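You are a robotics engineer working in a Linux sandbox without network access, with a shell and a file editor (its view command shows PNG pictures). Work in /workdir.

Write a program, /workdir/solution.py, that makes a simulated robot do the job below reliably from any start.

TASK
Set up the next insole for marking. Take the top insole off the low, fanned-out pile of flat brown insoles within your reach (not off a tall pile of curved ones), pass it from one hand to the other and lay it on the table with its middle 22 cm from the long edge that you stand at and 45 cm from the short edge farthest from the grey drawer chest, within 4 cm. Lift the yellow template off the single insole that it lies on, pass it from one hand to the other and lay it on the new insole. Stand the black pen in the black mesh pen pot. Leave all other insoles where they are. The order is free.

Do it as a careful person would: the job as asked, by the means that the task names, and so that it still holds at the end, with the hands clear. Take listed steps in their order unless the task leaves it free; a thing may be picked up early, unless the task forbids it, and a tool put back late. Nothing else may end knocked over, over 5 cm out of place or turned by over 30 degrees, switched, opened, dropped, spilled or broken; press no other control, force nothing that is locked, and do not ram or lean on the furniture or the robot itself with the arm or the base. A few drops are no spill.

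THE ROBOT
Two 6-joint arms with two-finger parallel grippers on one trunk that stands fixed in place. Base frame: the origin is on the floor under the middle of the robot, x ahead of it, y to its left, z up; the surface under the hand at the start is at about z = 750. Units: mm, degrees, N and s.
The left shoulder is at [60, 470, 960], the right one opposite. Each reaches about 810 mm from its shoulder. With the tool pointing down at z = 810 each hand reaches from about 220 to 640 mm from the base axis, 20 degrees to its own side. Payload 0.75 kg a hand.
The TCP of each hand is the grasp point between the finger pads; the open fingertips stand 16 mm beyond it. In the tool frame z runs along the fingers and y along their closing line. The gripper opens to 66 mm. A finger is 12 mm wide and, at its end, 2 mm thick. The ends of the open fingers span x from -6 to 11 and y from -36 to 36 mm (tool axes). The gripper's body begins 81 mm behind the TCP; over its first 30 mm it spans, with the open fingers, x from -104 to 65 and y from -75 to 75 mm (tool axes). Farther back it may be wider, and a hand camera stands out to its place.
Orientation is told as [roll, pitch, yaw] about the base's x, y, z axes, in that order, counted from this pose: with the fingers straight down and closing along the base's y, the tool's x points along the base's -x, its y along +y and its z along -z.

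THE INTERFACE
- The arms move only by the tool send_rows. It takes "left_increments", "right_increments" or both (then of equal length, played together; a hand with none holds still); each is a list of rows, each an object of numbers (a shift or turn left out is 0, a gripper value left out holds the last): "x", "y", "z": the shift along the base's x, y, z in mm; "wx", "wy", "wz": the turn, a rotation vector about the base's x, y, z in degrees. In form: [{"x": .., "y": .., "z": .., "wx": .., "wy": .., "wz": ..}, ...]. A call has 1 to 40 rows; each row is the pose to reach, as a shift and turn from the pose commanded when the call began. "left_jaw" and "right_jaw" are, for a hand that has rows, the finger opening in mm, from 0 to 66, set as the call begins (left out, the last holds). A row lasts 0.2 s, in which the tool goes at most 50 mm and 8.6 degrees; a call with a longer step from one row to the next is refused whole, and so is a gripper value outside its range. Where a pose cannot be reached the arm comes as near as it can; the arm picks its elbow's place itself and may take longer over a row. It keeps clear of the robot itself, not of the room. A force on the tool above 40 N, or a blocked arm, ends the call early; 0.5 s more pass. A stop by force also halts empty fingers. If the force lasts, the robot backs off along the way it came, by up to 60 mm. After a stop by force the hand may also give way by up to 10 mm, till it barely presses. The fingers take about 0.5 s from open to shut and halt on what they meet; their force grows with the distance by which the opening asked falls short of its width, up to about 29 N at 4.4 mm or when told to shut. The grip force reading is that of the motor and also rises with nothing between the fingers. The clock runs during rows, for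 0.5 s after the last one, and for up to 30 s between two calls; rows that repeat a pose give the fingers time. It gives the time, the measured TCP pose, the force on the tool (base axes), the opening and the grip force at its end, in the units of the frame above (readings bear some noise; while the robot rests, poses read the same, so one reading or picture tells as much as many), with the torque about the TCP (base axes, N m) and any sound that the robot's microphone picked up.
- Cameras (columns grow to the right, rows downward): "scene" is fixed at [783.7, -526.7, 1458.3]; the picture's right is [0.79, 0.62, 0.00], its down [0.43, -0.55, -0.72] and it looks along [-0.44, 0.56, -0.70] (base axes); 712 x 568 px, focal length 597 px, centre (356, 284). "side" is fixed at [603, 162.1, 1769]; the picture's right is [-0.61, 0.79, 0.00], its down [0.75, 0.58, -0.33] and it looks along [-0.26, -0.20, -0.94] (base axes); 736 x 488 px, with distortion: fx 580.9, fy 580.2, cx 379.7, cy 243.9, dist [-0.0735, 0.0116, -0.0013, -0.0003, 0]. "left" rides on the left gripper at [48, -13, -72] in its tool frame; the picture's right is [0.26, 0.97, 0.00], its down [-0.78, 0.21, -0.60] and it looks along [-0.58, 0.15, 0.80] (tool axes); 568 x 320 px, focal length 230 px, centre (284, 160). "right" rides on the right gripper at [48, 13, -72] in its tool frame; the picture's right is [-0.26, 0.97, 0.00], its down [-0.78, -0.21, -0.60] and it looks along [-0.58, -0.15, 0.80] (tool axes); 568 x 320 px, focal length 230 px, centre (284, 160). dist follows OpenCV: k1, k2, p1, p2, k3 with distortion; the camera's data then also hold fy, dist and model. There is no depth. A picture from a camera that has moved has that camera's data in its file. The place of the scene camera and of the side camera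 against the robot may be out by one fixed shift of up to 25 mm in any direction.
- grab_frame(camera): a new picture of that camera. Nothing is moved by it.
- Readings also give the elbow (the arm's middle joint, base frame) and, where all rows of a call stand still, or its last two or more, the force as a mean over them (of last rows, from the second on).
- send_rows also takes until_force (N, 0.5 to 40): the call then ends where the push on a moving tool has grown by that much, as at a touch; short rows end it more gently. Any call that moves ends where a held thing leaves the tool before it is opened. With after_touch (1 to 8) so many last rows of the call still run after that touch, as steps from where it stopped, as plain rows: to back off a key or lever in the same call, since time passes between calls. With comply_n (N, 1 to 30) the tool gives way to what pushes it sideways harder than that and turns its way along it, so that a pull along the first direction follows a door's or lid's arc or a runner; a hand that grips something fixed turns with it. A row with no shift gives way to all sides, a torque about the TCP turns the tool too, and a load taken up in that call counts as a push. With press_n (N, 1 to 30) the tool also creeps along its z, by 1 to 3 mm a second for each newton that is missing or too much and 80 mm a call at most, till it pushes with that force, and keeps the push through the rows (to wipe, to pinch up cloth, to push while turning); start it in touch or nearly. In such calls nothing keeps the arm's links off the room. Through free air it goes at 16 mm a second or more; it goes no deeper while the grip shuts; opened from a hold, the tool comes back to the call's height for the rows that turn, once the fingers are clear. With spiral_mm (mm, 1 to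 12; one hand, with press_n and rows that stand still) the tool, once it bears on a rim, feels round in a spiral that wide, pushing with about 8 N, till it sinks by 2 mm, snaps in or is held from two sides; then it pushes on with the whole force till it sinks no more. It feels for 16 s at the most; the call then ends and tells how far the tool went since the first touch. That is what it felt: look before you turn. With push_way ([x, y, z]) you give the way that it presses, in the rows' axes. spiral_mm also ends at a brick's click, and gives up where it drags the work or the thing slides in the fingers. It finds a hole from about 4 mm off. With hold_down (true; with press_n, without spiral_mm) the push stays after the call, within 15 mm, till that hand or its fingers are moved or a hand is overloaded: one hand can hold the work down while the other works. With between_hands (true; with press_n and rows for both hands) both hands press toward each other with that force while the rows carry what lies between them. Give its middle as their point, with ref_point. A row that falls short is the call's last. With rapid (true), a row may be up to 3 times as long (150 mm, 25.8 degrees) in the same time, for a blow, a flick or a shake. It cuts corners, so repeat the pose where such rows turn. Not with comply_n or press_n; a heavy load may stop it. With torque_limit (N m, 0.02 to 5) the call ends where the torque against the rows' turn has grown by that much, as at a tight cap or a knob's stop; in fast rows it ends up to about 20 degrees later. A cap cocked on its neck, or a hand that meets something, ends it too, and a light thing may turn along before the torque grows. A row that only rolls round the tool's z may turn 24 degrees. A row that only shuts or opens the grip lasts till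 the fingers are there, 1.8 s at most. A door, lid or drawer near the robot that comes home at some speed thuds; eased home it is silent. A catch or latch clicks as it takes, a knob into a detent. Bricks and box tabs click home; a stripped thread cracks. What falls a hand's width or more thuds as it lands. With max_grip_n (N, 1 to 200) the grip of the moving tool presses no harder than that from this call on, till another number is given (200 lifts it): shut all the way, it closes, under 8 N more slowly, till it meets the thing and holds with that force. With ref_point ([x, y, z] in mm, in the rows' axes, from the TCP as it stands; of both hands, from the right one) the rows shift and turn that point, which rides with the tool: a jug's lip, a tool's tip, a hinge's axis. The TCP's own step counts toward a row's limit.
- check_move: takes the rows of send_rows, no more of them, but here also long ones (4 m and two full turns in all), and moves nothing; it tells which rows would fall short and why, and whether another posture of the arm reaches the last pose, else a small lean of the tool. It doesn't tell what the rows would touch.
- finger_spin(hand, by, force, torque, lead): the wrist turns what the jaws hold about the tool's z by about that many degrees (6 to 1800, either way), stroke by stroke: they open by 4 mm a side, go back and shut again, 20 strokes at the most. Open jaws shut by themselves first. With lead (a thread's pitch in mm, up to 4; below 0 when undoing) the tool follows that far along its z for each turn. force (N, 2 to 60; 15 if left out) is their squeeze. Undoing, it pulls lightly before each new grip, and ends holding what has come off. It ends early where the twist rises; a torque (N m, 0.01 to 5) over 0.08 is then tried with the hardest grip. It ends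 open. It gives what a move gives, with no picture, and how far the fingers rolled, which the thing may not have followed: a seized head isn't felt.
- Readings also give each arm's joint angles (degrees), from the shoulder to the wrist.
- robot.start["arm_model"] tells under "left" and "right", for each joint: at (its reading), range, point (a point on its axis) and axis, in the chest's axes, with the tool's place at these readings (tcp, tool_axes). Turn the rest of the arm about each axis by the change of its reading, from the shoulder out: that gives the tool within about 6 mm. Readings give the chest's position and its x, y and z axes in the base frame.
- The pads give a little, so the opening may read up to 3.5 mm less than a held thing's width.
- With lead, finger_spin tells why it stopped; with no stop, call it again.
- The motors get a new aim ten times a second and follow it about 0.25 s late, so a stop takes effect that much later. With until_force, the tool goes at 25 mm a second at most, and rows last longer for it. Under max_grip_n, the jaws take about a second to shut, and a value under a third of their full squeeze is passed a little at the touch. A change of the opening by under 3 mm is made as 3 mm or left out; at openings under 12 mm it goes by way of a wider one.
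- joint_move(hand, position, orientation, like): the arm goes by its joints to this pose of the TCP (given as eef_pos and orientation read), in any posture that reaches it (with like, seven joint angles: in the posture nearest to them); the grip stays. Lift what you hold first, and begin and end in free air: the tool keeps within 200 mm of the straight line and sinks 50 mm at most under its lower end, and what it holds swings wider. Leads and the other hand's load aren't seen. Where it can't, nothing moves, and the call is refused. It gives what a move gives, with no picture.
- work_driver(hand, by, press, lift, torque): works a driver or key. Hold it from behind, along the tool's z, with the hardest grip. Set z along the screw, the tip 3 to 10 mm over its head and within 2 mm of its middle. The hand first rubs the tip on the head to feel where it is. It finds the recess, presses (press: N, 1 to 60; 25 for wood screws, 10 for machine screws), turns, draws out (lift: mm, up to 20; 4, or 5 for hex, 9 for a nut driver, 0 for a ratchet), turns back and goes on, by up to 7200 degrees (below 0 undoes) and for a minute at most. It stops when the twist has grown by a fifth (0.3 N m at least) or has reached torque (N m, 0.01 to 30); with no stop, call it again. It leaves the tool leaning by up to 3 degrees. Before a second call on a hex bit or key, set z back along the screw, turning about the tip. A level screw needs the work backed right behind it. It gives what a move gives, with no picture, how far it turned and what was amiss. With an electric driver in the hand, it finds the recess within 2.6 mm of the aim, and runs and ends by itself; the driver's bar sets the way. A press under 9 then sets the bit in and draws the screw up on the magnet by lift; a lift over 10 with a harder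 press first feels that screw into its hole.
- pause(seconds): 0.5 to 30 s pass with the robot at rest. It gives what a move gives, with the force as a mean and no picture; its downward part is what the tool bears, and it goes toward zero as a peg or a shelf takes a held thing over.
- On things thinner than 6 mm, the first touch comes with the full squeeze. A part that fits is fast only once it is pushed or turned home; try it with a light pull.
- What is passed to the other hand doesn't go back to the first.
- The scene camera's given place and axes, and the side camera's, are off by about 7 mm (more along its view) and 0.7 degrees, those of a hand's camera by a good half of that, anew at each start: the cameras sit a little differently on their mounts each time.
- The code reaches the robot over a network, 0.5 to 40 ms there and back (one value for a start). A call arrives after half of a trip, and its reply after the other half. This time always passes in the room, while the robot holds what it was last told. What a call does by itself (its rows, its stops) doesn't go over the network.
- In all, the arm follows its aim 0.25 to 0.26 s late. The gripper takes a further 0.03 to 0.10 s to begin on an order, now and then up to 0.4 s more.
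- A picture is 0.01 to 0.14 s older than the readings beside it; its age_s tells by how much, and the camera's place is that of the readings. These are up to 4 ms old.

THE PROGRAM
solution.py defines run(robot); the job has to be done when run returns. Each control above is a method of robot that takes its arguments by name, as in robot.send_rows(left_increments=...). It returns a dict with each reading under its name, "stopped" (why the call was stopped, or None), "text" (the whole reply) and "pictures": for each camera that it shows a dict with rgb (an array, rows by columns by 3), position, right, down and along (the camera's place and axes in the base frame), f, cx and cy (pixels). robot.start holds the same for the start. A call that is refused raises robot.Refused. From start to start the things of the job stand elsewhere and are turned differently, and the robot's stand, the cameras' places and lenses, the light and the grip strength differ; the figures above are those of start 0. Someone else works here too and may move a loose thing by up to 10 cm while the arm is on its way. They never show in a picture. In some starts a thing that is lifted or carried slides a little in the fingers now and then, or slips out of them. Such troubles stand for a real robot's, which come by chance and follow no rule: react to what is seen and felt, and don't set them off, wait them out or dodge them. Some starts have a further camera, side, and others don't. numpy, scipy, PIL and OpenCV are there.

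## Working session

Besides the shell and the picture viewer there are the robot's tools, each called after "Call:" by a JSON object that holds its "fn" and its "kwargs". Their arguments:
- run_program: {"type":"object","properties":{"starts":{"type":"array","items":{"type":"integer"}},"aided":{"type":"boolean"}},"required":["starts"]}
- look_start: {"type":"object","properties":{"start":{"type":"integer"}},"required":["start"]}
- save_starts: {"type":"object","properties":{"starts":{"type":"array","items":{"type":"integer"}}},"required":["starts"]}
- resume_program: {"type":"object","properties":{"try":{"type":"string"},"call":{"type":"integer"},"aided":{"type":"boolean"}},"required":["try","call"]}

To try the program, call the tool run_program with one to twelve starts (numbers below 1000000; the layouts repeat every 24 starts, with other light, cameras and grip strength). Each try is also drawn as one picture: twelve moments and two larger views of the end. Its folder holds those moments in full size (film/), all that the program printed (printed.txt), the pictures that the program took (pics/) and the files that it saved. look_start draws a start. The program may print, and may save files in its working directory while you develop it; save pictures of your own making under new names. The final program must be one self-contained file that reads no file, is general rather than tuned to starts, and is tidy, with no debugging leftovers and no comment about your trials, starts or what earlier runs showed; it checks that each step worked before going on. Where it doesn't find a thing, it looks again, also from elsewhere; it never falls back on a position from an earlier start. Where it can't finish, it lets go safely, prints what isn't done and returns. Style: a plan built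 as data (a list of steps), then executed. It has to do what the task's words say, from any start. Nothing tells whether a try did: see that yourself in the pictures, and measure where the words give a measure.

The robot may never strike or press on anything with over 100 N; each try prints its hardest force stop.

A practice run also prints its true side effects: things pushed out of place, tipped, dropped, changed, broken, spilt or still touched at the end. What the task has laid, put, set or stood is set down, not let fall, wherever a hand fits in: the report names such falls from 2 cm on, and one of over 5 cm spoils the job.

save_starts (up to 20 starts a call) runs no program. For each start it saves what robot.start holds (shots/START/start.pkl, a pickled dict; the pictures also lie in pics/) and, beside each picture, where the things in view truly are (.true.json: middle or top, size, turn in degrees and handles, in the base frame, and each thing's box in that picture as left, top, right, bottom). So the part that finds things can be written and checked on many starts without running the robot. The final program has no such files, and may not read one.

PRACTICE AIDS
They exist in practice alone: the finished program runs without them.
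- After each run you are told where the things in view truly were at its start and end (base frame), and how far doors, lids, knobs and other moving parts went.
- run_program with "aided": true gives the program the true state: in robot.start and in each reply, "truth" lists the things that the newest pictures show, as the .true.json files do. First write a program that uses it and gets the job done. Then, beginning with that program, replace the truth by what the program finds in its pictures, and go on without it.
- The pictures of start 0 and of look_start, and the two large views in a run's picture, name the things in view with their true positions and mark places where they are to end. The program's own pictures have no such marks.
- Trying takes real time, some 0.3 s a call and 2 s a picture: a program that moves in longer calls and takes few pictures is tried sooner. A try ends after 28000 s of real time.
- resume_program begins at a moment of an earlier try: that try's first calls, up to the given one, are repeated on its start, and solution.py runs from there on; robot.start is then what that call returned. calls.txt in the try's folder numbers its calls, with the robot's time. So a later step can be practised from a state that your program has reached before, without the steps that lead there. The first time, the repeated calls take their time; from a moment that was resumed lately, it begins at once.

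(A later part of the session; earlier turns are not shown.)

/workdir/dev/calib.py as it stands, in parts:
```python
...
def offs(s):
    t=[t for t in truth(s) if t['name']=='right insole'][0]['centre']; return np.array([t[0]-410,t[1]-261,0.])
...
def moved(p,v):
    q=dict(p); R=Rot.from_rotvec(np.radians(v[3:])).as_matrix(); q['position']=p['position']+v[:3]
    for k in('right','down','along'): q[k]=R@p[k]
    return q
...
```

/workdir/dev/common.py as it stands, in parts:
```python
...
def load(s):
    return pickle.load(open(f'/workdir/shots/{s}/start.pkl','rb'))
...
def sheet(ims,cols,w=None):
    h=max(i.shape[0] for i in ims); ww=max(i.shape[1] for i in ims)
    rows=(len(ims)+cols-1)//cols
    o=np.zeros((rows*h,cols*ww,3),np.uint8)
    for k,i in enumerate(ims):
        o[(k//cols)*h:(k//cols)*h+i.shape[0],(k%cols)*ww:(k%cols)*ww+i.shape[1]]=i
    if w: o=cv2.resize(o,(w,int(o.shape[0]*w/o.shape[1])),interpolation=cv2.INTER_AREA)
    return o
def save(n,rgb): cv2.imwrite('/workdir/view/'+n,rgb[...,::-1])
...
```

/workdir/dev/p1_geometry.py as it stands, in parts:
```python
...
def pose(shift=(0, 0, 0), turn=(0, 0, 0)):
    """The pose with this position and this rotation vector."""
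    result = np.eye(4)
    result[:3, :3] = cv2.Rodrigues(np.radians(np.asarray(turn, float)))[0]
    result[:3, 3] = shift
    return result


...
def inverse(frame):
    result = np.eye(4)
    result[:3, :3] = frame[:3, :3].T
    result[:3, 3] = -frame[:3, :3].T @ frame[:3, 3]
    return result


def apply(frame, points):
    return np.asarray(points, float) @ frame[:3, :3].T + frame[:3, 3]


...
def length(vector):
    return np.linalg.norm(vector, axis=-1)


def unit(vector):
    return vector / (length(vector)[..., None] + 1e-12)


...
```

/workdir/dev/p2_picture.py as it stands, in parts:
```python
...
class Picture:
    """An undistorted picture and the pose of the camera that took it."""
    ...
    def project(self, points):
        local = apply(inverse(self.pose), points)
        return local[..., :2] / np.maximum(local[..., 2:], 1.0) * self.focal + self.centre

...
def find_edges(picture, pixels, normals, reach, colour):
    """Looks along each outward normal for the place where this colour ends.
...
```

View /workdir/view/z.png

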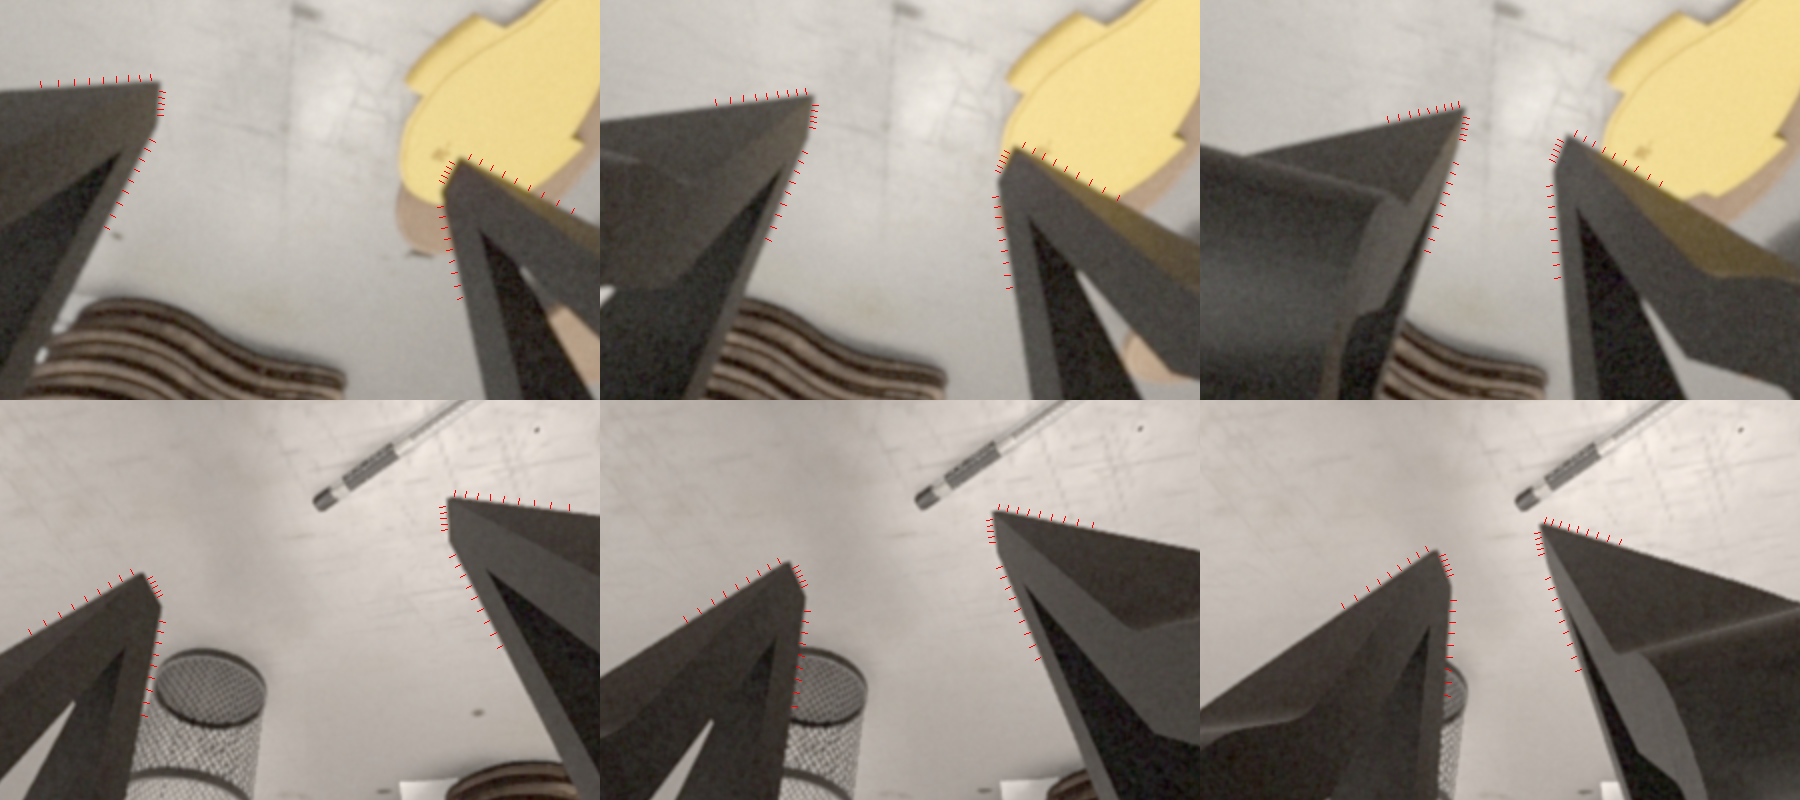

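```bash
cd /workdir/dev; cat > p3_shape.py <<'E'

# ---------------------------------------------------------------- flat things, found by their outline

class Outline:
    """The rim of a flat thing in its own frame: toe along x, z up from the plane that it rests on.

    Each stretch is (rounding of the edge, half height of its wall, points counterclockwise)."""

    def __init__(self, colour, stretches, counts=None):
        self.colour = colour
        points, tangents, sizes, self.counts = [], [], [], []
        for number, (rounding, wall, corners) in enumerate(stretches):
            corners = np.array(corners, float)
            closed = np.array_equal(corners[0], corners[-1])
            run = np.r_[0, np.cumsum(length(np.diff(corners, axis=0)))]
            curve = CubicSpline(run, corners, bc_type="periodic" if closed else "natural")
            count = counts[number] if counts else max(2, int(run[-1] / 4))
            at = np.linspace(2, run[-1] - 2, count)
            points.append(curve(at))
            tangents.append(unit(curve(at, 1)))
            sizes += [(rounding, wall)] * count
            self.counts.append(count)
        self.points, self.tangents = np.vstack(points), np.vstack(tangents)
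        self.rounding, self.wall = np.array(sizes).T
        self.normals = unit(np.cross(self.tangents, (0, 0, 1)))

    def silhouette(self, picture, frame):
        """Where the rim shows in the picture, and its outward normals there."""
        eye = apply(inverse(frame), picture.eye)
        outward = unit(np.cross(self.tangents, eye - self.points))
        outward *= np.sign(eye[2] - self.points[:, 2:])
        rim = self.points + (outward - self.normals) * self.rounding[:, None]
        rim[:, 2] += self.wall * np.clip(8 * outward[:, 2], -1, 1)
        pixels = picture.project(apply(frame, rim))
        along = unit(picture.project(apply(frame, rim + self.tangents)) - pixels)
        normals = np.c_[along[:, 1], -along[:, 0]]
        side = ((picture.project(apply(frame, rim + outward)) - pixels) * normals).sum(1)
        return pixels, normals * np.sign(side)[:, None]

E
cat > shapefit.py <<'E'
from fingers import *
exec(open('p3_shape.py').read())
from calib import offs
cams=pickle.load(open('cams2.pkl','rb'))
def I(px): return [(550-.25*b,325-.25*a) for a,b in px]
ins=I([(240,50),(175,68),(125,120),(88,195),(73,290),(83,390),(110,470),(143,540),(157,610),(156,680),(145,770),(135,860),(138,930),(160,1000),(205,1045),(255,1060),(300,1052),(350,1015),(380,950),(387,870),(387,780),(386,680),(391,590),(408,510),(428,430),(436,340),(420,250),(390,170),(350,105),(300,62)])
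ins=[(x,y,793+5*np.sin(np.pi*np.clip((x-284)/162,0,1))**2) for x,y in ins]
def Tm(px,z): return [(460-.25*b,195-.25*(a-520),z) for a,b in px]
tpl=[(.8,0,Tm([(968,345),(978,290),(970,220),(945,165),(900,123),(835,108),(770,123),(725,160),(700,194)],761)),
(.8,0,Tm([(700,194),(660,194)],763)),(1,3,Tm([(652,196),(628,270),(613,362)],760)),(.8,0,Tm([(622,365),(657,367)],763)),
(.8,0,Tm([(658,370),(670,440),(695,520),(710,600),(711,670),(705,736)],763)),
(.8,0,Tm([(705,738),(640,735)],765)),(1,3,Tm([(634,737),(629,816)],762)),(.8,0,Tm([(636,818),(693,822)],765)),
(.8,0,Tm([(692,824),(683,900),(685,960),(715,1005),(765,1023),(815,1005),(845,960),(852,895)],761)),
(.8,0,Tm([(852,893),(910,895)],760)),(1,3,Tm([(922,893),(925,787)],755)),(.8,0,Tm([(910,787),(853,783)],760)),
(.8,0,Tm([(853,780),(853,690),(860,610),(878,550),(900,514)],761)),
(.8,0,Tm([(902,513),(940,510)],758)),(1,3,Tm([(953,508),(995,430),(1020,347)],754)),(.8,0,Tm([(1008,345),(970,345)],758))]
def handviews(runs,tags):
    out=[]
    for r in runs:
        s=int(r.split('start')[1]); log=pickle.load(open(f'/workdir/runs/{r}/log.pkl','rb'))
        for tag,o,c in log:
            if tag in tags and 'pictures' in o:
                p=Picture(list(o['pictures'].values())[0]); p.pose[:3,3]-=offs(s); out.append(p)
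    return out
def refine(colour,st,fixed,free,closed,reaches,skip=None):
    base=[np.array(c,float) for _,_,c in st]
    nrm=[unit(np.cross((np.roll(b,-1,0)-np.roll(b,1,0)) if closed else np.gradient(b,axis=0),(0,0,1))) for b in base]
    n=sum(map(len,base)); m=len(st); counts=None
    def stretches(x):
        o=[];k=0
        for j,b in enumerate(base):
            c=b+nrm[j]*x[k:k+len(b),None]; c[:,2]+=x[n+k:n+k+len(b)]; k+=len(b)
            o.append((st[j][0]+x[2*n+j],st[j][1]+x[2*n+m+j],np.vstack([c,c[:1]]) if closed else c))
        return o
    x=np.zeros(2*n+2*m); counts=Outline(colour,stretches(x)).counts
    views=fixed+free; F=np.zeros((len(views),6)); ctr=pose(np.vstack(base).mean(0))
    fr=lambda v: moved(ctr,v)@inverse(ctr)
    for reach in reaches:
        O=Outline(colour,stretches(x),counts); H=np.zeros((len(x),len(x))); gsum=np.zeros(len(x)); errs=[]
        Os=[Outline(colour,stretches(x+.05*e),counts) for e in np.eye(len(x))]
        for i,p in enumerate(views):
            isfree=i>=len(fixed); sig=np.array([10,10,10,4,4,4.]) if isfree else np.array([.3,.3,.3,.05,.05,.05])
            for rr in ([25,18,12,8,5,3] if isfree and reach==reaches[0] else [])+[reach]*2:
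                u,nn=O.silhouette(p,fr(F[i])); d,w=find_edges(p,u,nn,rr,colour)
                if skip: w=w*skip(O,p)
                sc=max(.5,rr/3); w=np.sqrt(w/(1+(d/sc)**2)**2)/max(.3,rr/4)
                Jp=np.array([((O.silhouette(p,fr(F[i]+.05*e))[0]-u)*nn).sum(1)/.05 for e in np.eye(6)]).T*w[:,None]
                A=Jp.T@Jp+np.diag(sig**-2); dv=np.linalg.solve(A,Jp.T@(d*w)-F[i]/sig**2); F[i]+=dv
            Js=np.array([((o.silhouette(p,fr(F[i]-dv))[0]-u)*nn).sum(1)/.05 for o in Os]).T*w[:,None]
            H+=Js.T@Js-Js.T@Jp@np.linalg.solve(A,Jp.T@Js); gsum+=Js.T@(d*w-Jp@dv); errs.append(np.abs(d[w>.3]))
        pr=np.r_[np.full(n,1.),np.full(n,.5 if closed else 1.5),np.full(m,.3),np.full(m,.7)]**-2.*20
        x+=np.linalg.solve(H+np.diag(pr),gsum-pr*x); print(reach,np.median(np.concatenate(errs[:len(fixed)])),np.median(np.concatenate(errs[len(fixed):])),flush=True)
    return stretches(x),F[len(fixed):],[fr(v) for v in F[len(fixed):]]
def draw(p,O,T,k=1.5,reach=2):
    u,n=O.silhouette(p,T); d,w=find_edges(p,u,n,reach,O.colour); im=cv2.resize((255*(p.rgb/255)**.7).astype(np.uint8),None,fx=k,fy=k)
    for a,b,c in zip(u,d,w):
        if np.abs(a).max()<3000: cv2.circle(im,tuple((((a+.5)*k-.5)*16).astype(int)),16,(0,255,0) if c>.3 and abs(b)<1 else (255,0,0),-1,cv2.LINE_AA,4)
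    return im
if __name__=='__main__':
    fixed=[Picture(p) for p in cams.values()]; runs=['005_start1','005_start7','005_start16']
    free=handviews(runs,('tpl',)); st,F,T=refine(yellow,tpl,fixed,free,False,(3,2,2,1.5,1.5)); print(F)
    for s in st: print(round(s[0],1),round(s[1],1),s[2].round(1).tolist())
    O=Outline(yellow,st); ims=[draw(p,O,t)[::-1,::-1][:,130:730] for p,t in zip(free[:3],T)]
    def skip(O,p): return ~((O.normals[:,1]>.3)&(p.eye[1]>-300))
    free=handviews(runs,('pile',)); si,F,T=refine(brown,[(2.4,.4,ins)],fixed,free,True,(2,2,1.5,1.5),skip); print(F)
    print(si[0][0],si[0][1],si[0][2].round(1).tolist())
    O=Outline(brown,si); ims+=[draw(p,O,t)[::-1,::-1][:,130:730] for p,t in list(zip(free,T))[4:8:1]]; del ims[5]
    pickle.dump((st,si),open('shapes.pkl','wb')); save('z.png',sheet(ims,3))
E
time python3 shapefit.py
```

```text
3 0.4229670614004135 0.402393214404583
2 0.20776944607496262 0.31878654658794403
2 0.15129509568214417 0.2510506510734558
1.5 0.13142640888690948 0.1878146454691887
1.5 0.12314407527446747 0.1666841357946396
[[-5.29 -8.14 -1.63 -0.5  -1.22  0.04]
 [-4.85 -5.97 -0.82 -0.65 -1.02  0.41]
 [-4.99 -5.   -0.8  -0.7  -0.88  0.44]
 [-0.15  5.42 -3.21  0.65 -0.3  -0.09]
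 [-0.59  4.68 -4.24  1.01 -0.48 -0.25]
 [-0.41  4.06 -4.25  0.95 -0.34 -0.23]
 [ 1.72  6.72 -1.54  2.39 -1.42 -2.68]
 [-1.59  5.37 -4.37  2.25 -1.41 -3.07]
 [-2.49  4.16 -4.29  2.2  -1.1  -3.2 ]]
0.8 -0.2 [[373.7, 82.8, 760.1], [387.5, 81.6, 759.6], [404.4, 84.9, 760.2], [417.4, 90.7, 760.7], [427.7, 100.8, 761.2], [432.0, 116.2, 762.0], [428.6, 132.2, 762.5], [419.8, 143.5, 762.9], [411.5, 150.0, 762.4]]
0.8 -0.1 [[411.1, 150.0, 763.3], [411.4, 160.0, 763.4]]
1.0 2.8 [[410.9, 161.8, 759.1], [392.6, 168.4, 758.0], [369.4, 171.3, 759.2]]
0.8 -0.0 [[368.8, 169.5, 763.1], [368.2, 160.8, 763.0]]
0.8 0.1 [[367.4, 160.9, 762.9], [349.9, 157.7, 762.5], [329.9, 151.5, 762.7], [310.0, 147.2, 763.2], [292.5, 147.1, 763.8], [276.0, 148.9, 763.8]]
0.8 -0.0 [[275.4, 148.8, 765.0], [276.3, 165.0, 765.4]]
1.0 2.8 [[275.7, 166.4, 761.3], [256.0, 167.6, 760.9]]
0.8 -0.2 [[255.8, 166.0, 764.6], [254.7, 151.7, 764.4]]
0.8 -0.3 [[254.0, 152.0, 762.1], [235.0, 153.8, 762.2], [220.0, 153.8, 760.9], [208.0, 146.8, 760.1], [203.8, 133.8, 759.4], [208.5, 121.1, 759.1], [220.3, 114.6, 759.3], [236.4, 113.0, 760.5]]
0.8 0.1 [[236.3, 112.0, 760.3], [235.6, 97.5, 760.1]]
1.0 2.4 [[236.8, 96.5, 755.4], [263.3, 95.8, 755.1]]
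0.8 -0.5 [[262.3, 97.6, 761.1], [263.2, 111.8, 761.6]]
0.8 -0.1 [[265.0, 112.4, 762.0], [287.5, 112.7, 762.1], [307.6, 110.4, 761.2], [322.6, 105.6, 760.5], [331.8, 100.5, 760.3]]
0.8 0.4 [[331.2, 99.5, 758.9], [331.7, 89.9, 759.2]]
1.0 2.8 [[333.1, 86.8, 754.5], [352.8, 77.0, 753.7], [373.4, 70.5, 753.6]]
0.8 -0.4 [[372.5, 73.0, 758.7], [372.7, 82.5, 759.0]]
2 0.2955571860074997 0.36058297753334045
2 0.17909887433052063 0.18844816088676453
1.5 0.1454964578151703 0.12750359624624252
1.5 0.13876421749591827 0.11203751340508461
[[-3.06 -7.48  1.42 -1.68  0.07  0.07]
 [-4.17 -5.24  5.57 -0.07  1.43  0.  ]
 [-4.98 -3.54  9.03  0.05  2.69 -0.15]
 [-6.38 -2.71 10.37 -0.73  3.1  -0.04]
 [ 0.53  4.75 -2.54 -0.59  1.36 -0.15]
 [ 0.91  4.07 -0.69  1.68  2.03 -0.37]
 [-1.82  4.36  5.64  0.6   3.45 -0.21]
 [-2.19  4.51  5.77 -0.28  3.31 -0.09]
 [ 0.13  6.23 -2.05  1.67  0.6  -2.58]
 [-1.18  5.36  0.22  2.07  1.86 -2.88]
 [-4.56  5.68  5.54  0.16  3.01 -2.72]
 [-4.38  4.99  4.31  0.73  2.64 -2.89]]
2.4004225527573784 0.35134833691336664 [[537.4, 265.0, 793.1], [533.0, 281.2, 793.0], [520.0, 293.8, 793.0], [501.2, 303.0, 793.0], [477.5, 306.5, 792.9], [452.5, 304.1, 792.9], [432.4, 297.7, 793.4], [415.0, 289.4, 794.7], [397.5, 285.8, 796.3], [380.0, 286.2, 797.7], [357.5, 288.9, 797.9], [335.0, 291.5, 796.5], [317.4, 290.8, 794.9], [299.9, 285.2, 793.5], [288.4, 273.9, 793.1], [284.5, 261.3, 793.1], [286.8, 249.9, 793.1], [296.4, 237.7, 793.5], [312.7, 230.6, 794.6], [332.5, 228.5, 796.6], [355.0, 228.7, 797.9], [380.0, 228.6, 797.4], [402.5, 227.0, 795.7], [422.5, 222.8, 794.1], [442.5, 218.2, 793.2], [465.0, 216.2, 793.0], [487.8, 218.9, 793.2], [508.2, 226.1, 793.0], [524.5, 236.6, 792.7], [534.7, 249.9, 792.7], [537.4, 265.0, 793.1]]
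real	0m28.490s
user	0m43.959s
sys	0m0.908s
```

View /workdir/view/z.png

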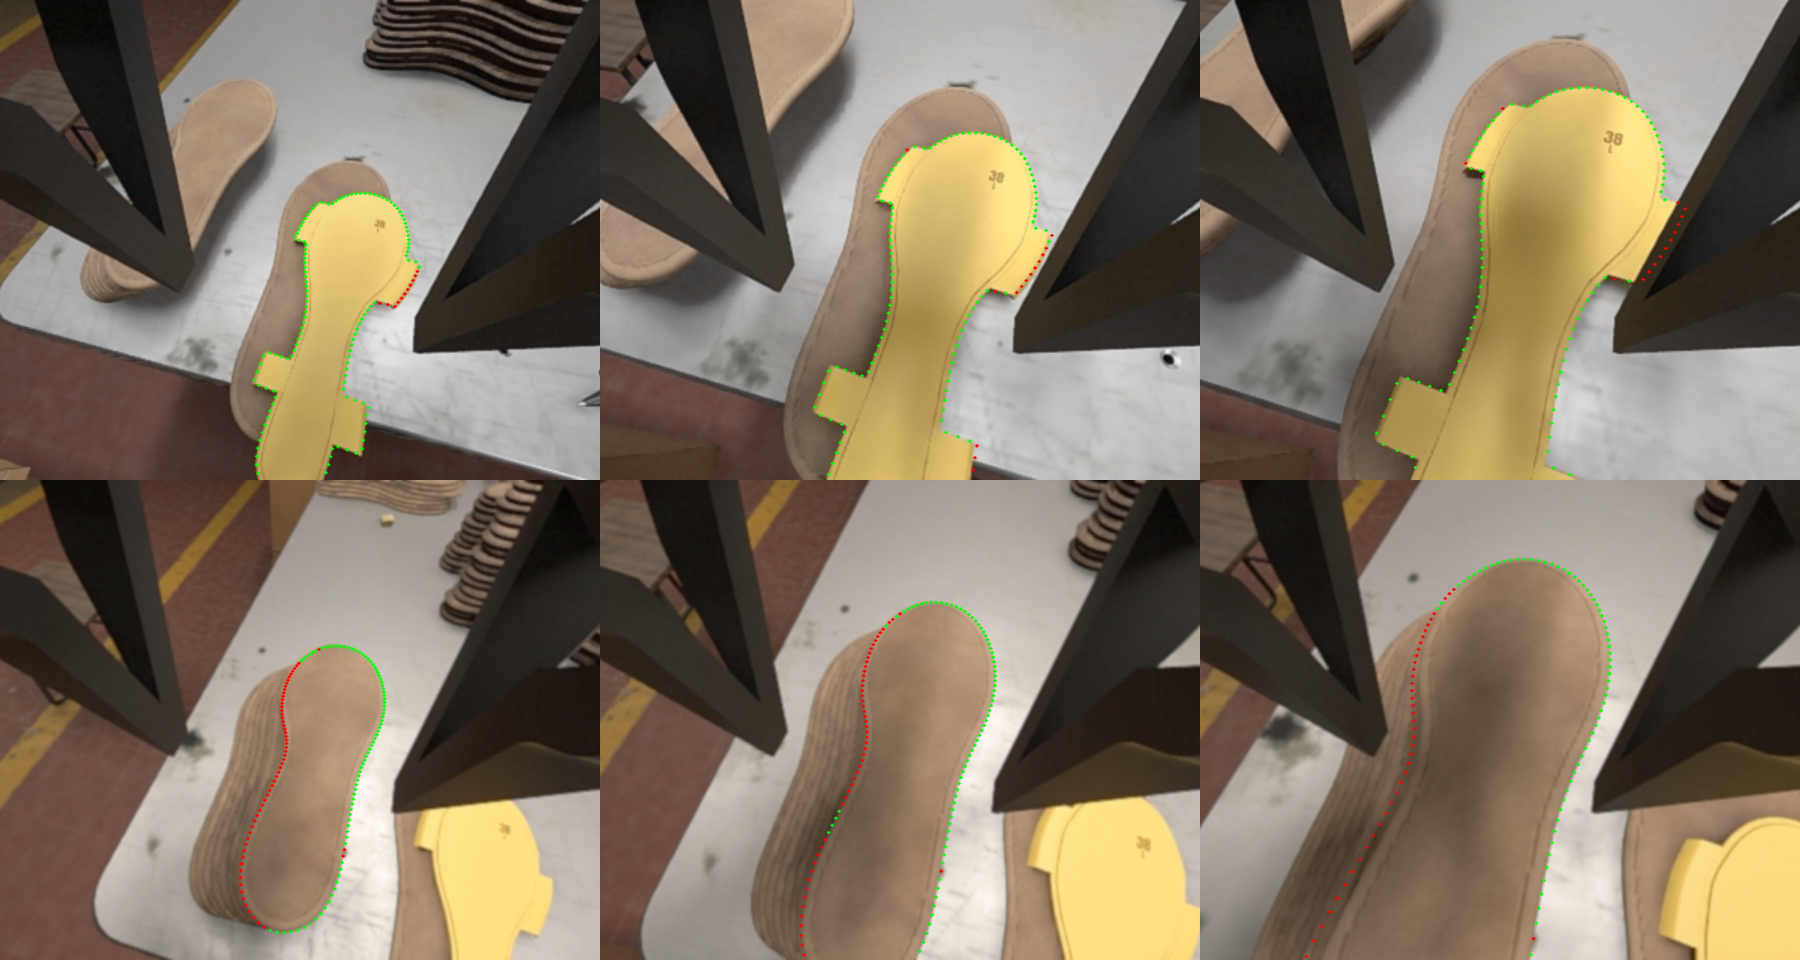

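```bash
cd /workdir; ls -la . dev runs view | head -100; wc -l dev/*.py
```

```text
.:
total 40
drwxr-xr-x  8 agent agent 4096 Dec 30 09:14 .
drwxr-xr-x 22 root  root  4096 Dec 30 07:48 ..
drwxr-xr-x  2 agent agent 4096 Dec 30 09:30 dev
drwxr-xr-x  2 agent agent 4096 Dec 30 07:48 pics
drwxr-xr-x  8 agent agent 4096 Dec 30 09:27 runs
drwxr-xr-x 42 agent agent 4096 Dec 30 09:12 shots
-rw-r--r--  1 agent agent 4321 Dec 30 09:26 solution.py
drwxr-xr-x  3 agent agent 4096 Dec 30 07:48 start0
drwxr-xr-x  2 agent agent 4096 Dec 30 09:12 view

dev:
total 179168
drwxr-xr-x 2 agent agent     4096 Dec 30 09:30 .
drwxr-xr-x 8 agent agent     4096 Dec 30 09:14 ..
-rw-r--r-- 1 agent agent     3324 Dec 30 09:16 calib.py
-rw-r--r-- 1 agent agent     1995 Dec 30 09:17 calib2.py
-rw-r--r-- 1 agent agent 94139686 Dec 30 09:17 cams.pkl
-rw-r--r-- 1 agent agent 89242319 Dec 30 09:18 cams2.pkl
-rw-r--r-- 1 agent agent     1942 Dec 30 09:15 common.py
-rw-r--r-- 1 agent agent      954 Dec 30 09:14 e1.py
-rw-r--r-- 1 agent agent     1510 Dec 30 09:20 e2.py
-rw-r--r-- 1 agent agent     1372 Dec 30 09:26 e3.py
-rw-r--r-- 1 agent agent     3023 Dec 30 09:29 fingers.py
-rw-r--r-- 1 agent agent     1901 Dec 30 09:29 p1_geometry.py
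-rw-r--r-- 1 agent agent     4043 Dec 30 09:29 p2_picture.py
-rw-r--r-- 1 agent agent     2072 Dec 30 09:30 p3_shape.py
-rw-r--r-- 1 agent agent      902 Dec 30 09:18 shape1.py
-rw-r--r-- 1 agent agent     2235 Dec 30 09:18 shape2.py
-rw-r--r-- 1 agent agent     5124 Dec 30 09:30 shapefit.py
-rw-r--r-- 1 agent agent     3405 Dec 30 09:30 shapes.pkl
-rw-r--r-- 1 agent agent      972 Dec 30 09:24 shelf.py
-rw-r--r-- 1 agent agent     2949 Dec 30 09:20 xlib.py

runs:
total 32
drwxr-xr-x 8 agent agent 4096 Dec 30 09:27 .
drwxr-xr-x 8 agent agent 4096 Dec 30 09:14 ..
drwxr-xr-x 4 agent agent 4096 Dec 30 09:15 003_start6
drwxr-xr-x 4 agent agent 4096 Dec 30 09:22 004_start2
drwxr-xr-x 4 agent agent 4096 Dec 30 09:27 005_start1
drwxr-xr-x 4 agent agent 4096 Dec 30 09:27 005_start16
drwxr-xr-x 4 agent agent 4096 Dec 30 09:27 005_start19
drwxr-xr-x 4 agent agent 4096 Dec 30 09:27 005_start7

view:
total 13612
drwxr-xr-x 2 agent agent    4096 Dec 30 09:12 .
drwxr-xr-x 8 agent agent    4096 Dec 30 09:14 ..
-rw-r--r-- 1 agent agent 3277920 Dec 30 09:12 scene0.png
-rw-r--r-- 1 agent agent 3148386 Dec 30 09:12 scene1.png
-rw-r--r-- 1 agent agent 2818645 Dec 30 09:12 side0.png
-rw-r--r-- 1 agent agent 2866201 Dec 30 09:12 side1.png
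-rw-r--r-- 1 agent agent 1808062 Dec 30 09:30 z.png
   61 dev/calib.py
   45 dev/calib2.py
   40 dev/common.py
   23 dev/e1.py
   29 dev/e2.py
   30 dev/e3.py
   52 dev/fingers.py
   77 dev/p1_geometry.py
   96 dev/p2_picture.py
   39 dev/p3_shape.py
   16 dev/shape1.py
   37 dev/shape2.py
   68 dev/shapefit.py
   20 dev/shelf.py
   54 dev/xlib.py
  687 total
```

```bash
cd /workdir/dev; cat p1_geometry.py p2_picture.py p3_shape.py
```

```text
import cv2
import numpy as np
from scipy import ndimage
from scipy.interpolate import CubicSpline
from scipy.spatial.transform import Rotation

# Lengths are in mm and angles in degrees. A pose is a 4 x 4 matrix, in the base frame unless said otherwise.


# ---------------------------------------------------------------- poses

def pose(shift=(0, 0, 0), turn=(0, 0, 0)):
    """The pose with this position and this rotation vector."""
    result = np.eye(4)
    result[:3, :3] = cv2.Rodrigues(np.radians(np.asarray(turn, float)))[0]
    result[:3, 3] = shift
    return result


def shifted(x=0.0, y=0.0, z=0.0):
    return pose((x, y, z))


def turned(x=0.0, y=0.0, z=0.0):
    return pose(turn=(x, y, z))


def inverse(frame):
    result = np.eye(4)
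    result[:3, :3] = frame[:3, :3].T
    result[:3, 3] = -frame[:3, :3].T @ frame[:3, 3]
    return result


def apply(frame, points):
    return np.asarray(points, float) @ frame[:3, :3].T + frame[:3, 3]


def turn_of(frame):
    return np.degrees(Rotation.from_matrix(frame[:3, :3]).as_rotvec())


def difference(start, end):
    """The shift and the turn, in base axes, that lead from one pose to another."""
    return np.r_[end[:3, 3] - start[:3, 3], turn_of(end @ inverse(start))]


def moved(frame, step):
    """The pose after a shift and a turn about its own origin, both in base axes."""
    result = pose(turn=step[3:]) @ frame
    result[:3, 3] = frame[:3, 3] + step[:3]
    return result


def heading(frame):
    return np.degrees(np.arctan2(frame[1, 0], frame[0, 0]))


def level(position, yaw):
    return pose(position, (0, 0, yaw))


def wrapped(angle):
    return (angle + 180.0) % 360.0 - 180.0


def length(vector):
    return np.linalg.norm(vector, axis=-1)


def unit(vector):
    return vector / (length(vector)[..., None] + 1e-12)


def ramp(value, zero, one):
    return np.clip((value - zero) / (one - zero), 0.0, 1.0)


# ---------------------------------------------------------------- pictures

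def camera_pose(data):
    frame = np.eye(4)
    axes = np.array([data["right"], data["down"], data["along"]], float).T
    frame[:3, :3] = Rotation.from_matrix(axes).as_matrix()
    frame[:3, 3] = data["position"]
    return frame


class Picture:
    """An undistorted picture and the pose of the camera that took it."""

    def __init__(self, data):
        self.focal = np.array([data["f"], data.get("fy", data["f"])], float)
        self.centre = np.array([data["cx"], data["cy"]], float)
        self.pose = camera_pose(data)
        rgb = np.ascontiguousarray(data["rgb"], np.uint8)
        if data.get("dist") is not None:
            matrix = np.array([[self.focal[0], 0, self.centre[0]], [0, self.focal[1], self.centre[1]], [0, 0, 1]])
            rgb = cv2.undistort(rgb, matrix, np.array(data["dist"], float))
        self.rgb = cv2.GaussianBlur(rgb.astype(np.float32), (0, 0), 0.6)
        self.usable = np.ones(rgb.shape[:2], np.uint8)

    @property
    def eye(self):
        return self.pose[:3, 3]

    def project(self, points):
        local = apply(inverse(self.pose), points)
        return local[..., :2] / np.maximum(local[..., 2:], 1.0) * self.focal + self.centre

    def rays(self, pixels):
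        flat = (np.asarray(pixels, float) - self.centre) / self.focal
        return unit(np.concatenate([flat, np.ones_like(flat[..., :1])], -1) @ self.pose[:3, :3].T)

    def on_plane(self, pixels, height):
        rays = self.rays(pixels)
        return self.eye + rays * ((height - self.eye[2]) / rays[..., 2:])

    def sample(self, pixels, layer=None):
        """The values at these pixels (an array of rows by columns by 2); zero outside the picture."""
        pixels = np.clip(pixels, -9999, 9999).astype(np.float32)
        return cv2.remap(self.rgb if layer is None else layer, pixels, None, cv2.INTER_LINEAR)

    def shows(self, pixels):
        return self.sample(pixels, np.pad(self.usable[1:-1, 1:-1], 1).astype(np.float32)) > 0.99


def hues(rgb):
    """The logarithms of red over green and of green over blue, which shade leaves alone."""
    logs = np.log(rgb + 4.0)
    return logs[..., 0] - logs[..., 1], logs[..., 1] - logs[..., 2]


def brown(rgb):
    red, green = hues(rgb)
    return (ramp(red + green, 0.20, 0.36) * ramp(green, 0.62, 0.50) * ramp(red - green, 0.30, 0.18)
            * ramp(rgb[..., 0], 30, 50))


def yellow(rgb):
    red, green = hues(rgb)
    return ramp(green, 0.42, 0.58) * ramp(red, 0.50, 0.38) * ramp(rgb[..., 0], 70, 105)


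def grey(rgb):
    red, green = hues(rgb)
    return ramp(np.abs(red + green - 0.05), 0.30, 0.20) * ramp(rgb[..., 1], 55, 80)


def black(rgb):
    return ramp(rgb.max(-1), 60, 30)


def find_edges(picture, pixels, normals, reach, colour):
    """Looks along each outward normal for the place where this colour ends.

    Gives the distances in pixels and, from 0 to 1, how clear each edge is."""
    spacing, side = 0.5, 5
    half = int(reach / spacing)
    steps = np.arange(-half - side, half + side + 1) * spacing
    path = pixels[:, None] + normals[:, None] * steps[:, None]
    rgb, shown = picture.sample(path), picture.shows(path)
    match = colour(rgb)
    inner, outer, middle = slice(0, -2 * side), slice(2 * side, None), slice(side, -side)
    change = rgb[:, outer] - rgb[:, inner]
    slope = np.maximum((np.gradient(rgb, axis=1)[:, middle] * unit(change)).sum(-1), 0)
    clarity = match[:, inner] * (1 - match[:, outer]) * shown[:, inner] * shown[:, outer] * ramp(length(change), 8, 35)
    score = slope / (length(change) + 30) * clarity * np.exp(-0.5 * (steps[middle] / (reach + 1)) ** 2)
    rows, best = np.arange(len(pixels)), np.clip(score.argmax(1), 1, 2 * half - 1)
    before, peak, after = (slope[rows, best + k] for k in (-1, 0, 1))
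    fraction = np.clip(0.5 * (before - after) / np.minimum(before - 2 * peak + after, -1e-6), -1, 1)
    return steps[middle][best] + fraction * spacing, clarity[rows, best] * (score[rows, best] > 0.03)


# ---------------------------------------------------------------- flat things, found by their outline

class Outline:
    """The rim of a flat thing in its own frame: toe along x, z up from the plane that it rests on.

    Each stretch is (rounding of the edge, half height of its wall, points counterclockwise)."""

    def __init__(self, colour, stretches, counts=None):
        self.colour = colour
        points, tangents, sizes, self.counts = [], [], [], []
        for number, (rounding, wall, corners) in enumerate(stretches):
            corners = np.array(corners, float)
            closed = np.array_equal(corners[0], corners[-1])
            run = np.r_[0, np.cumsum(length(np.diff(corners, axis=0)))]
            curve = CubicSpline(run, corners, bc_type="periodic" if closed else "natural")
            count = counts[number] if counts else max(2, int(run[-1] / 4))
            at = np.linspace(2, run[-1] - 2, count)
            points.append(curve(at))
            tangents.append(unit(curve(at, 1)))
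            sizes += [(rounding, wall)] * count
            self.counts.append(count)
        self.points, self.tangents = np.vstack(points), np.vstack(tangents)
        self.rounding, self.wall = np.array(sizes).T
        self.normals = unit(np.cross(self.tangents, (0, 0, 1)))

    def silhouette(self, picture, frame):
        """Where the rim shows in the picture, and its outward normals there."""
        eye = apply(inverse(frame), picture.eye)
        outward = unit(np.cross(self.tangents, eye - self.points))
        outward *= np.sign(eye[2] - self.points[:, 2:])
        rim = self.points + (outward - self.normals) * self.rounding[:, None]
        rim[:, 2] += self.wall * np.clip(8 * outward[:, 2], -1, 1)
        pixels = picture.project(apply(frame, rim))
        along = unit(picture.project(apply(frame, rim + self.tangents)) - pixels)
        normals = np.c_[along[:, 1], -along[:, 0]]
        side = ((picture.project(apply(frame, rim + outward)) - pixels) * normals).sum(1)
        return pixels, normals * np.sign(side)[:, None]
```

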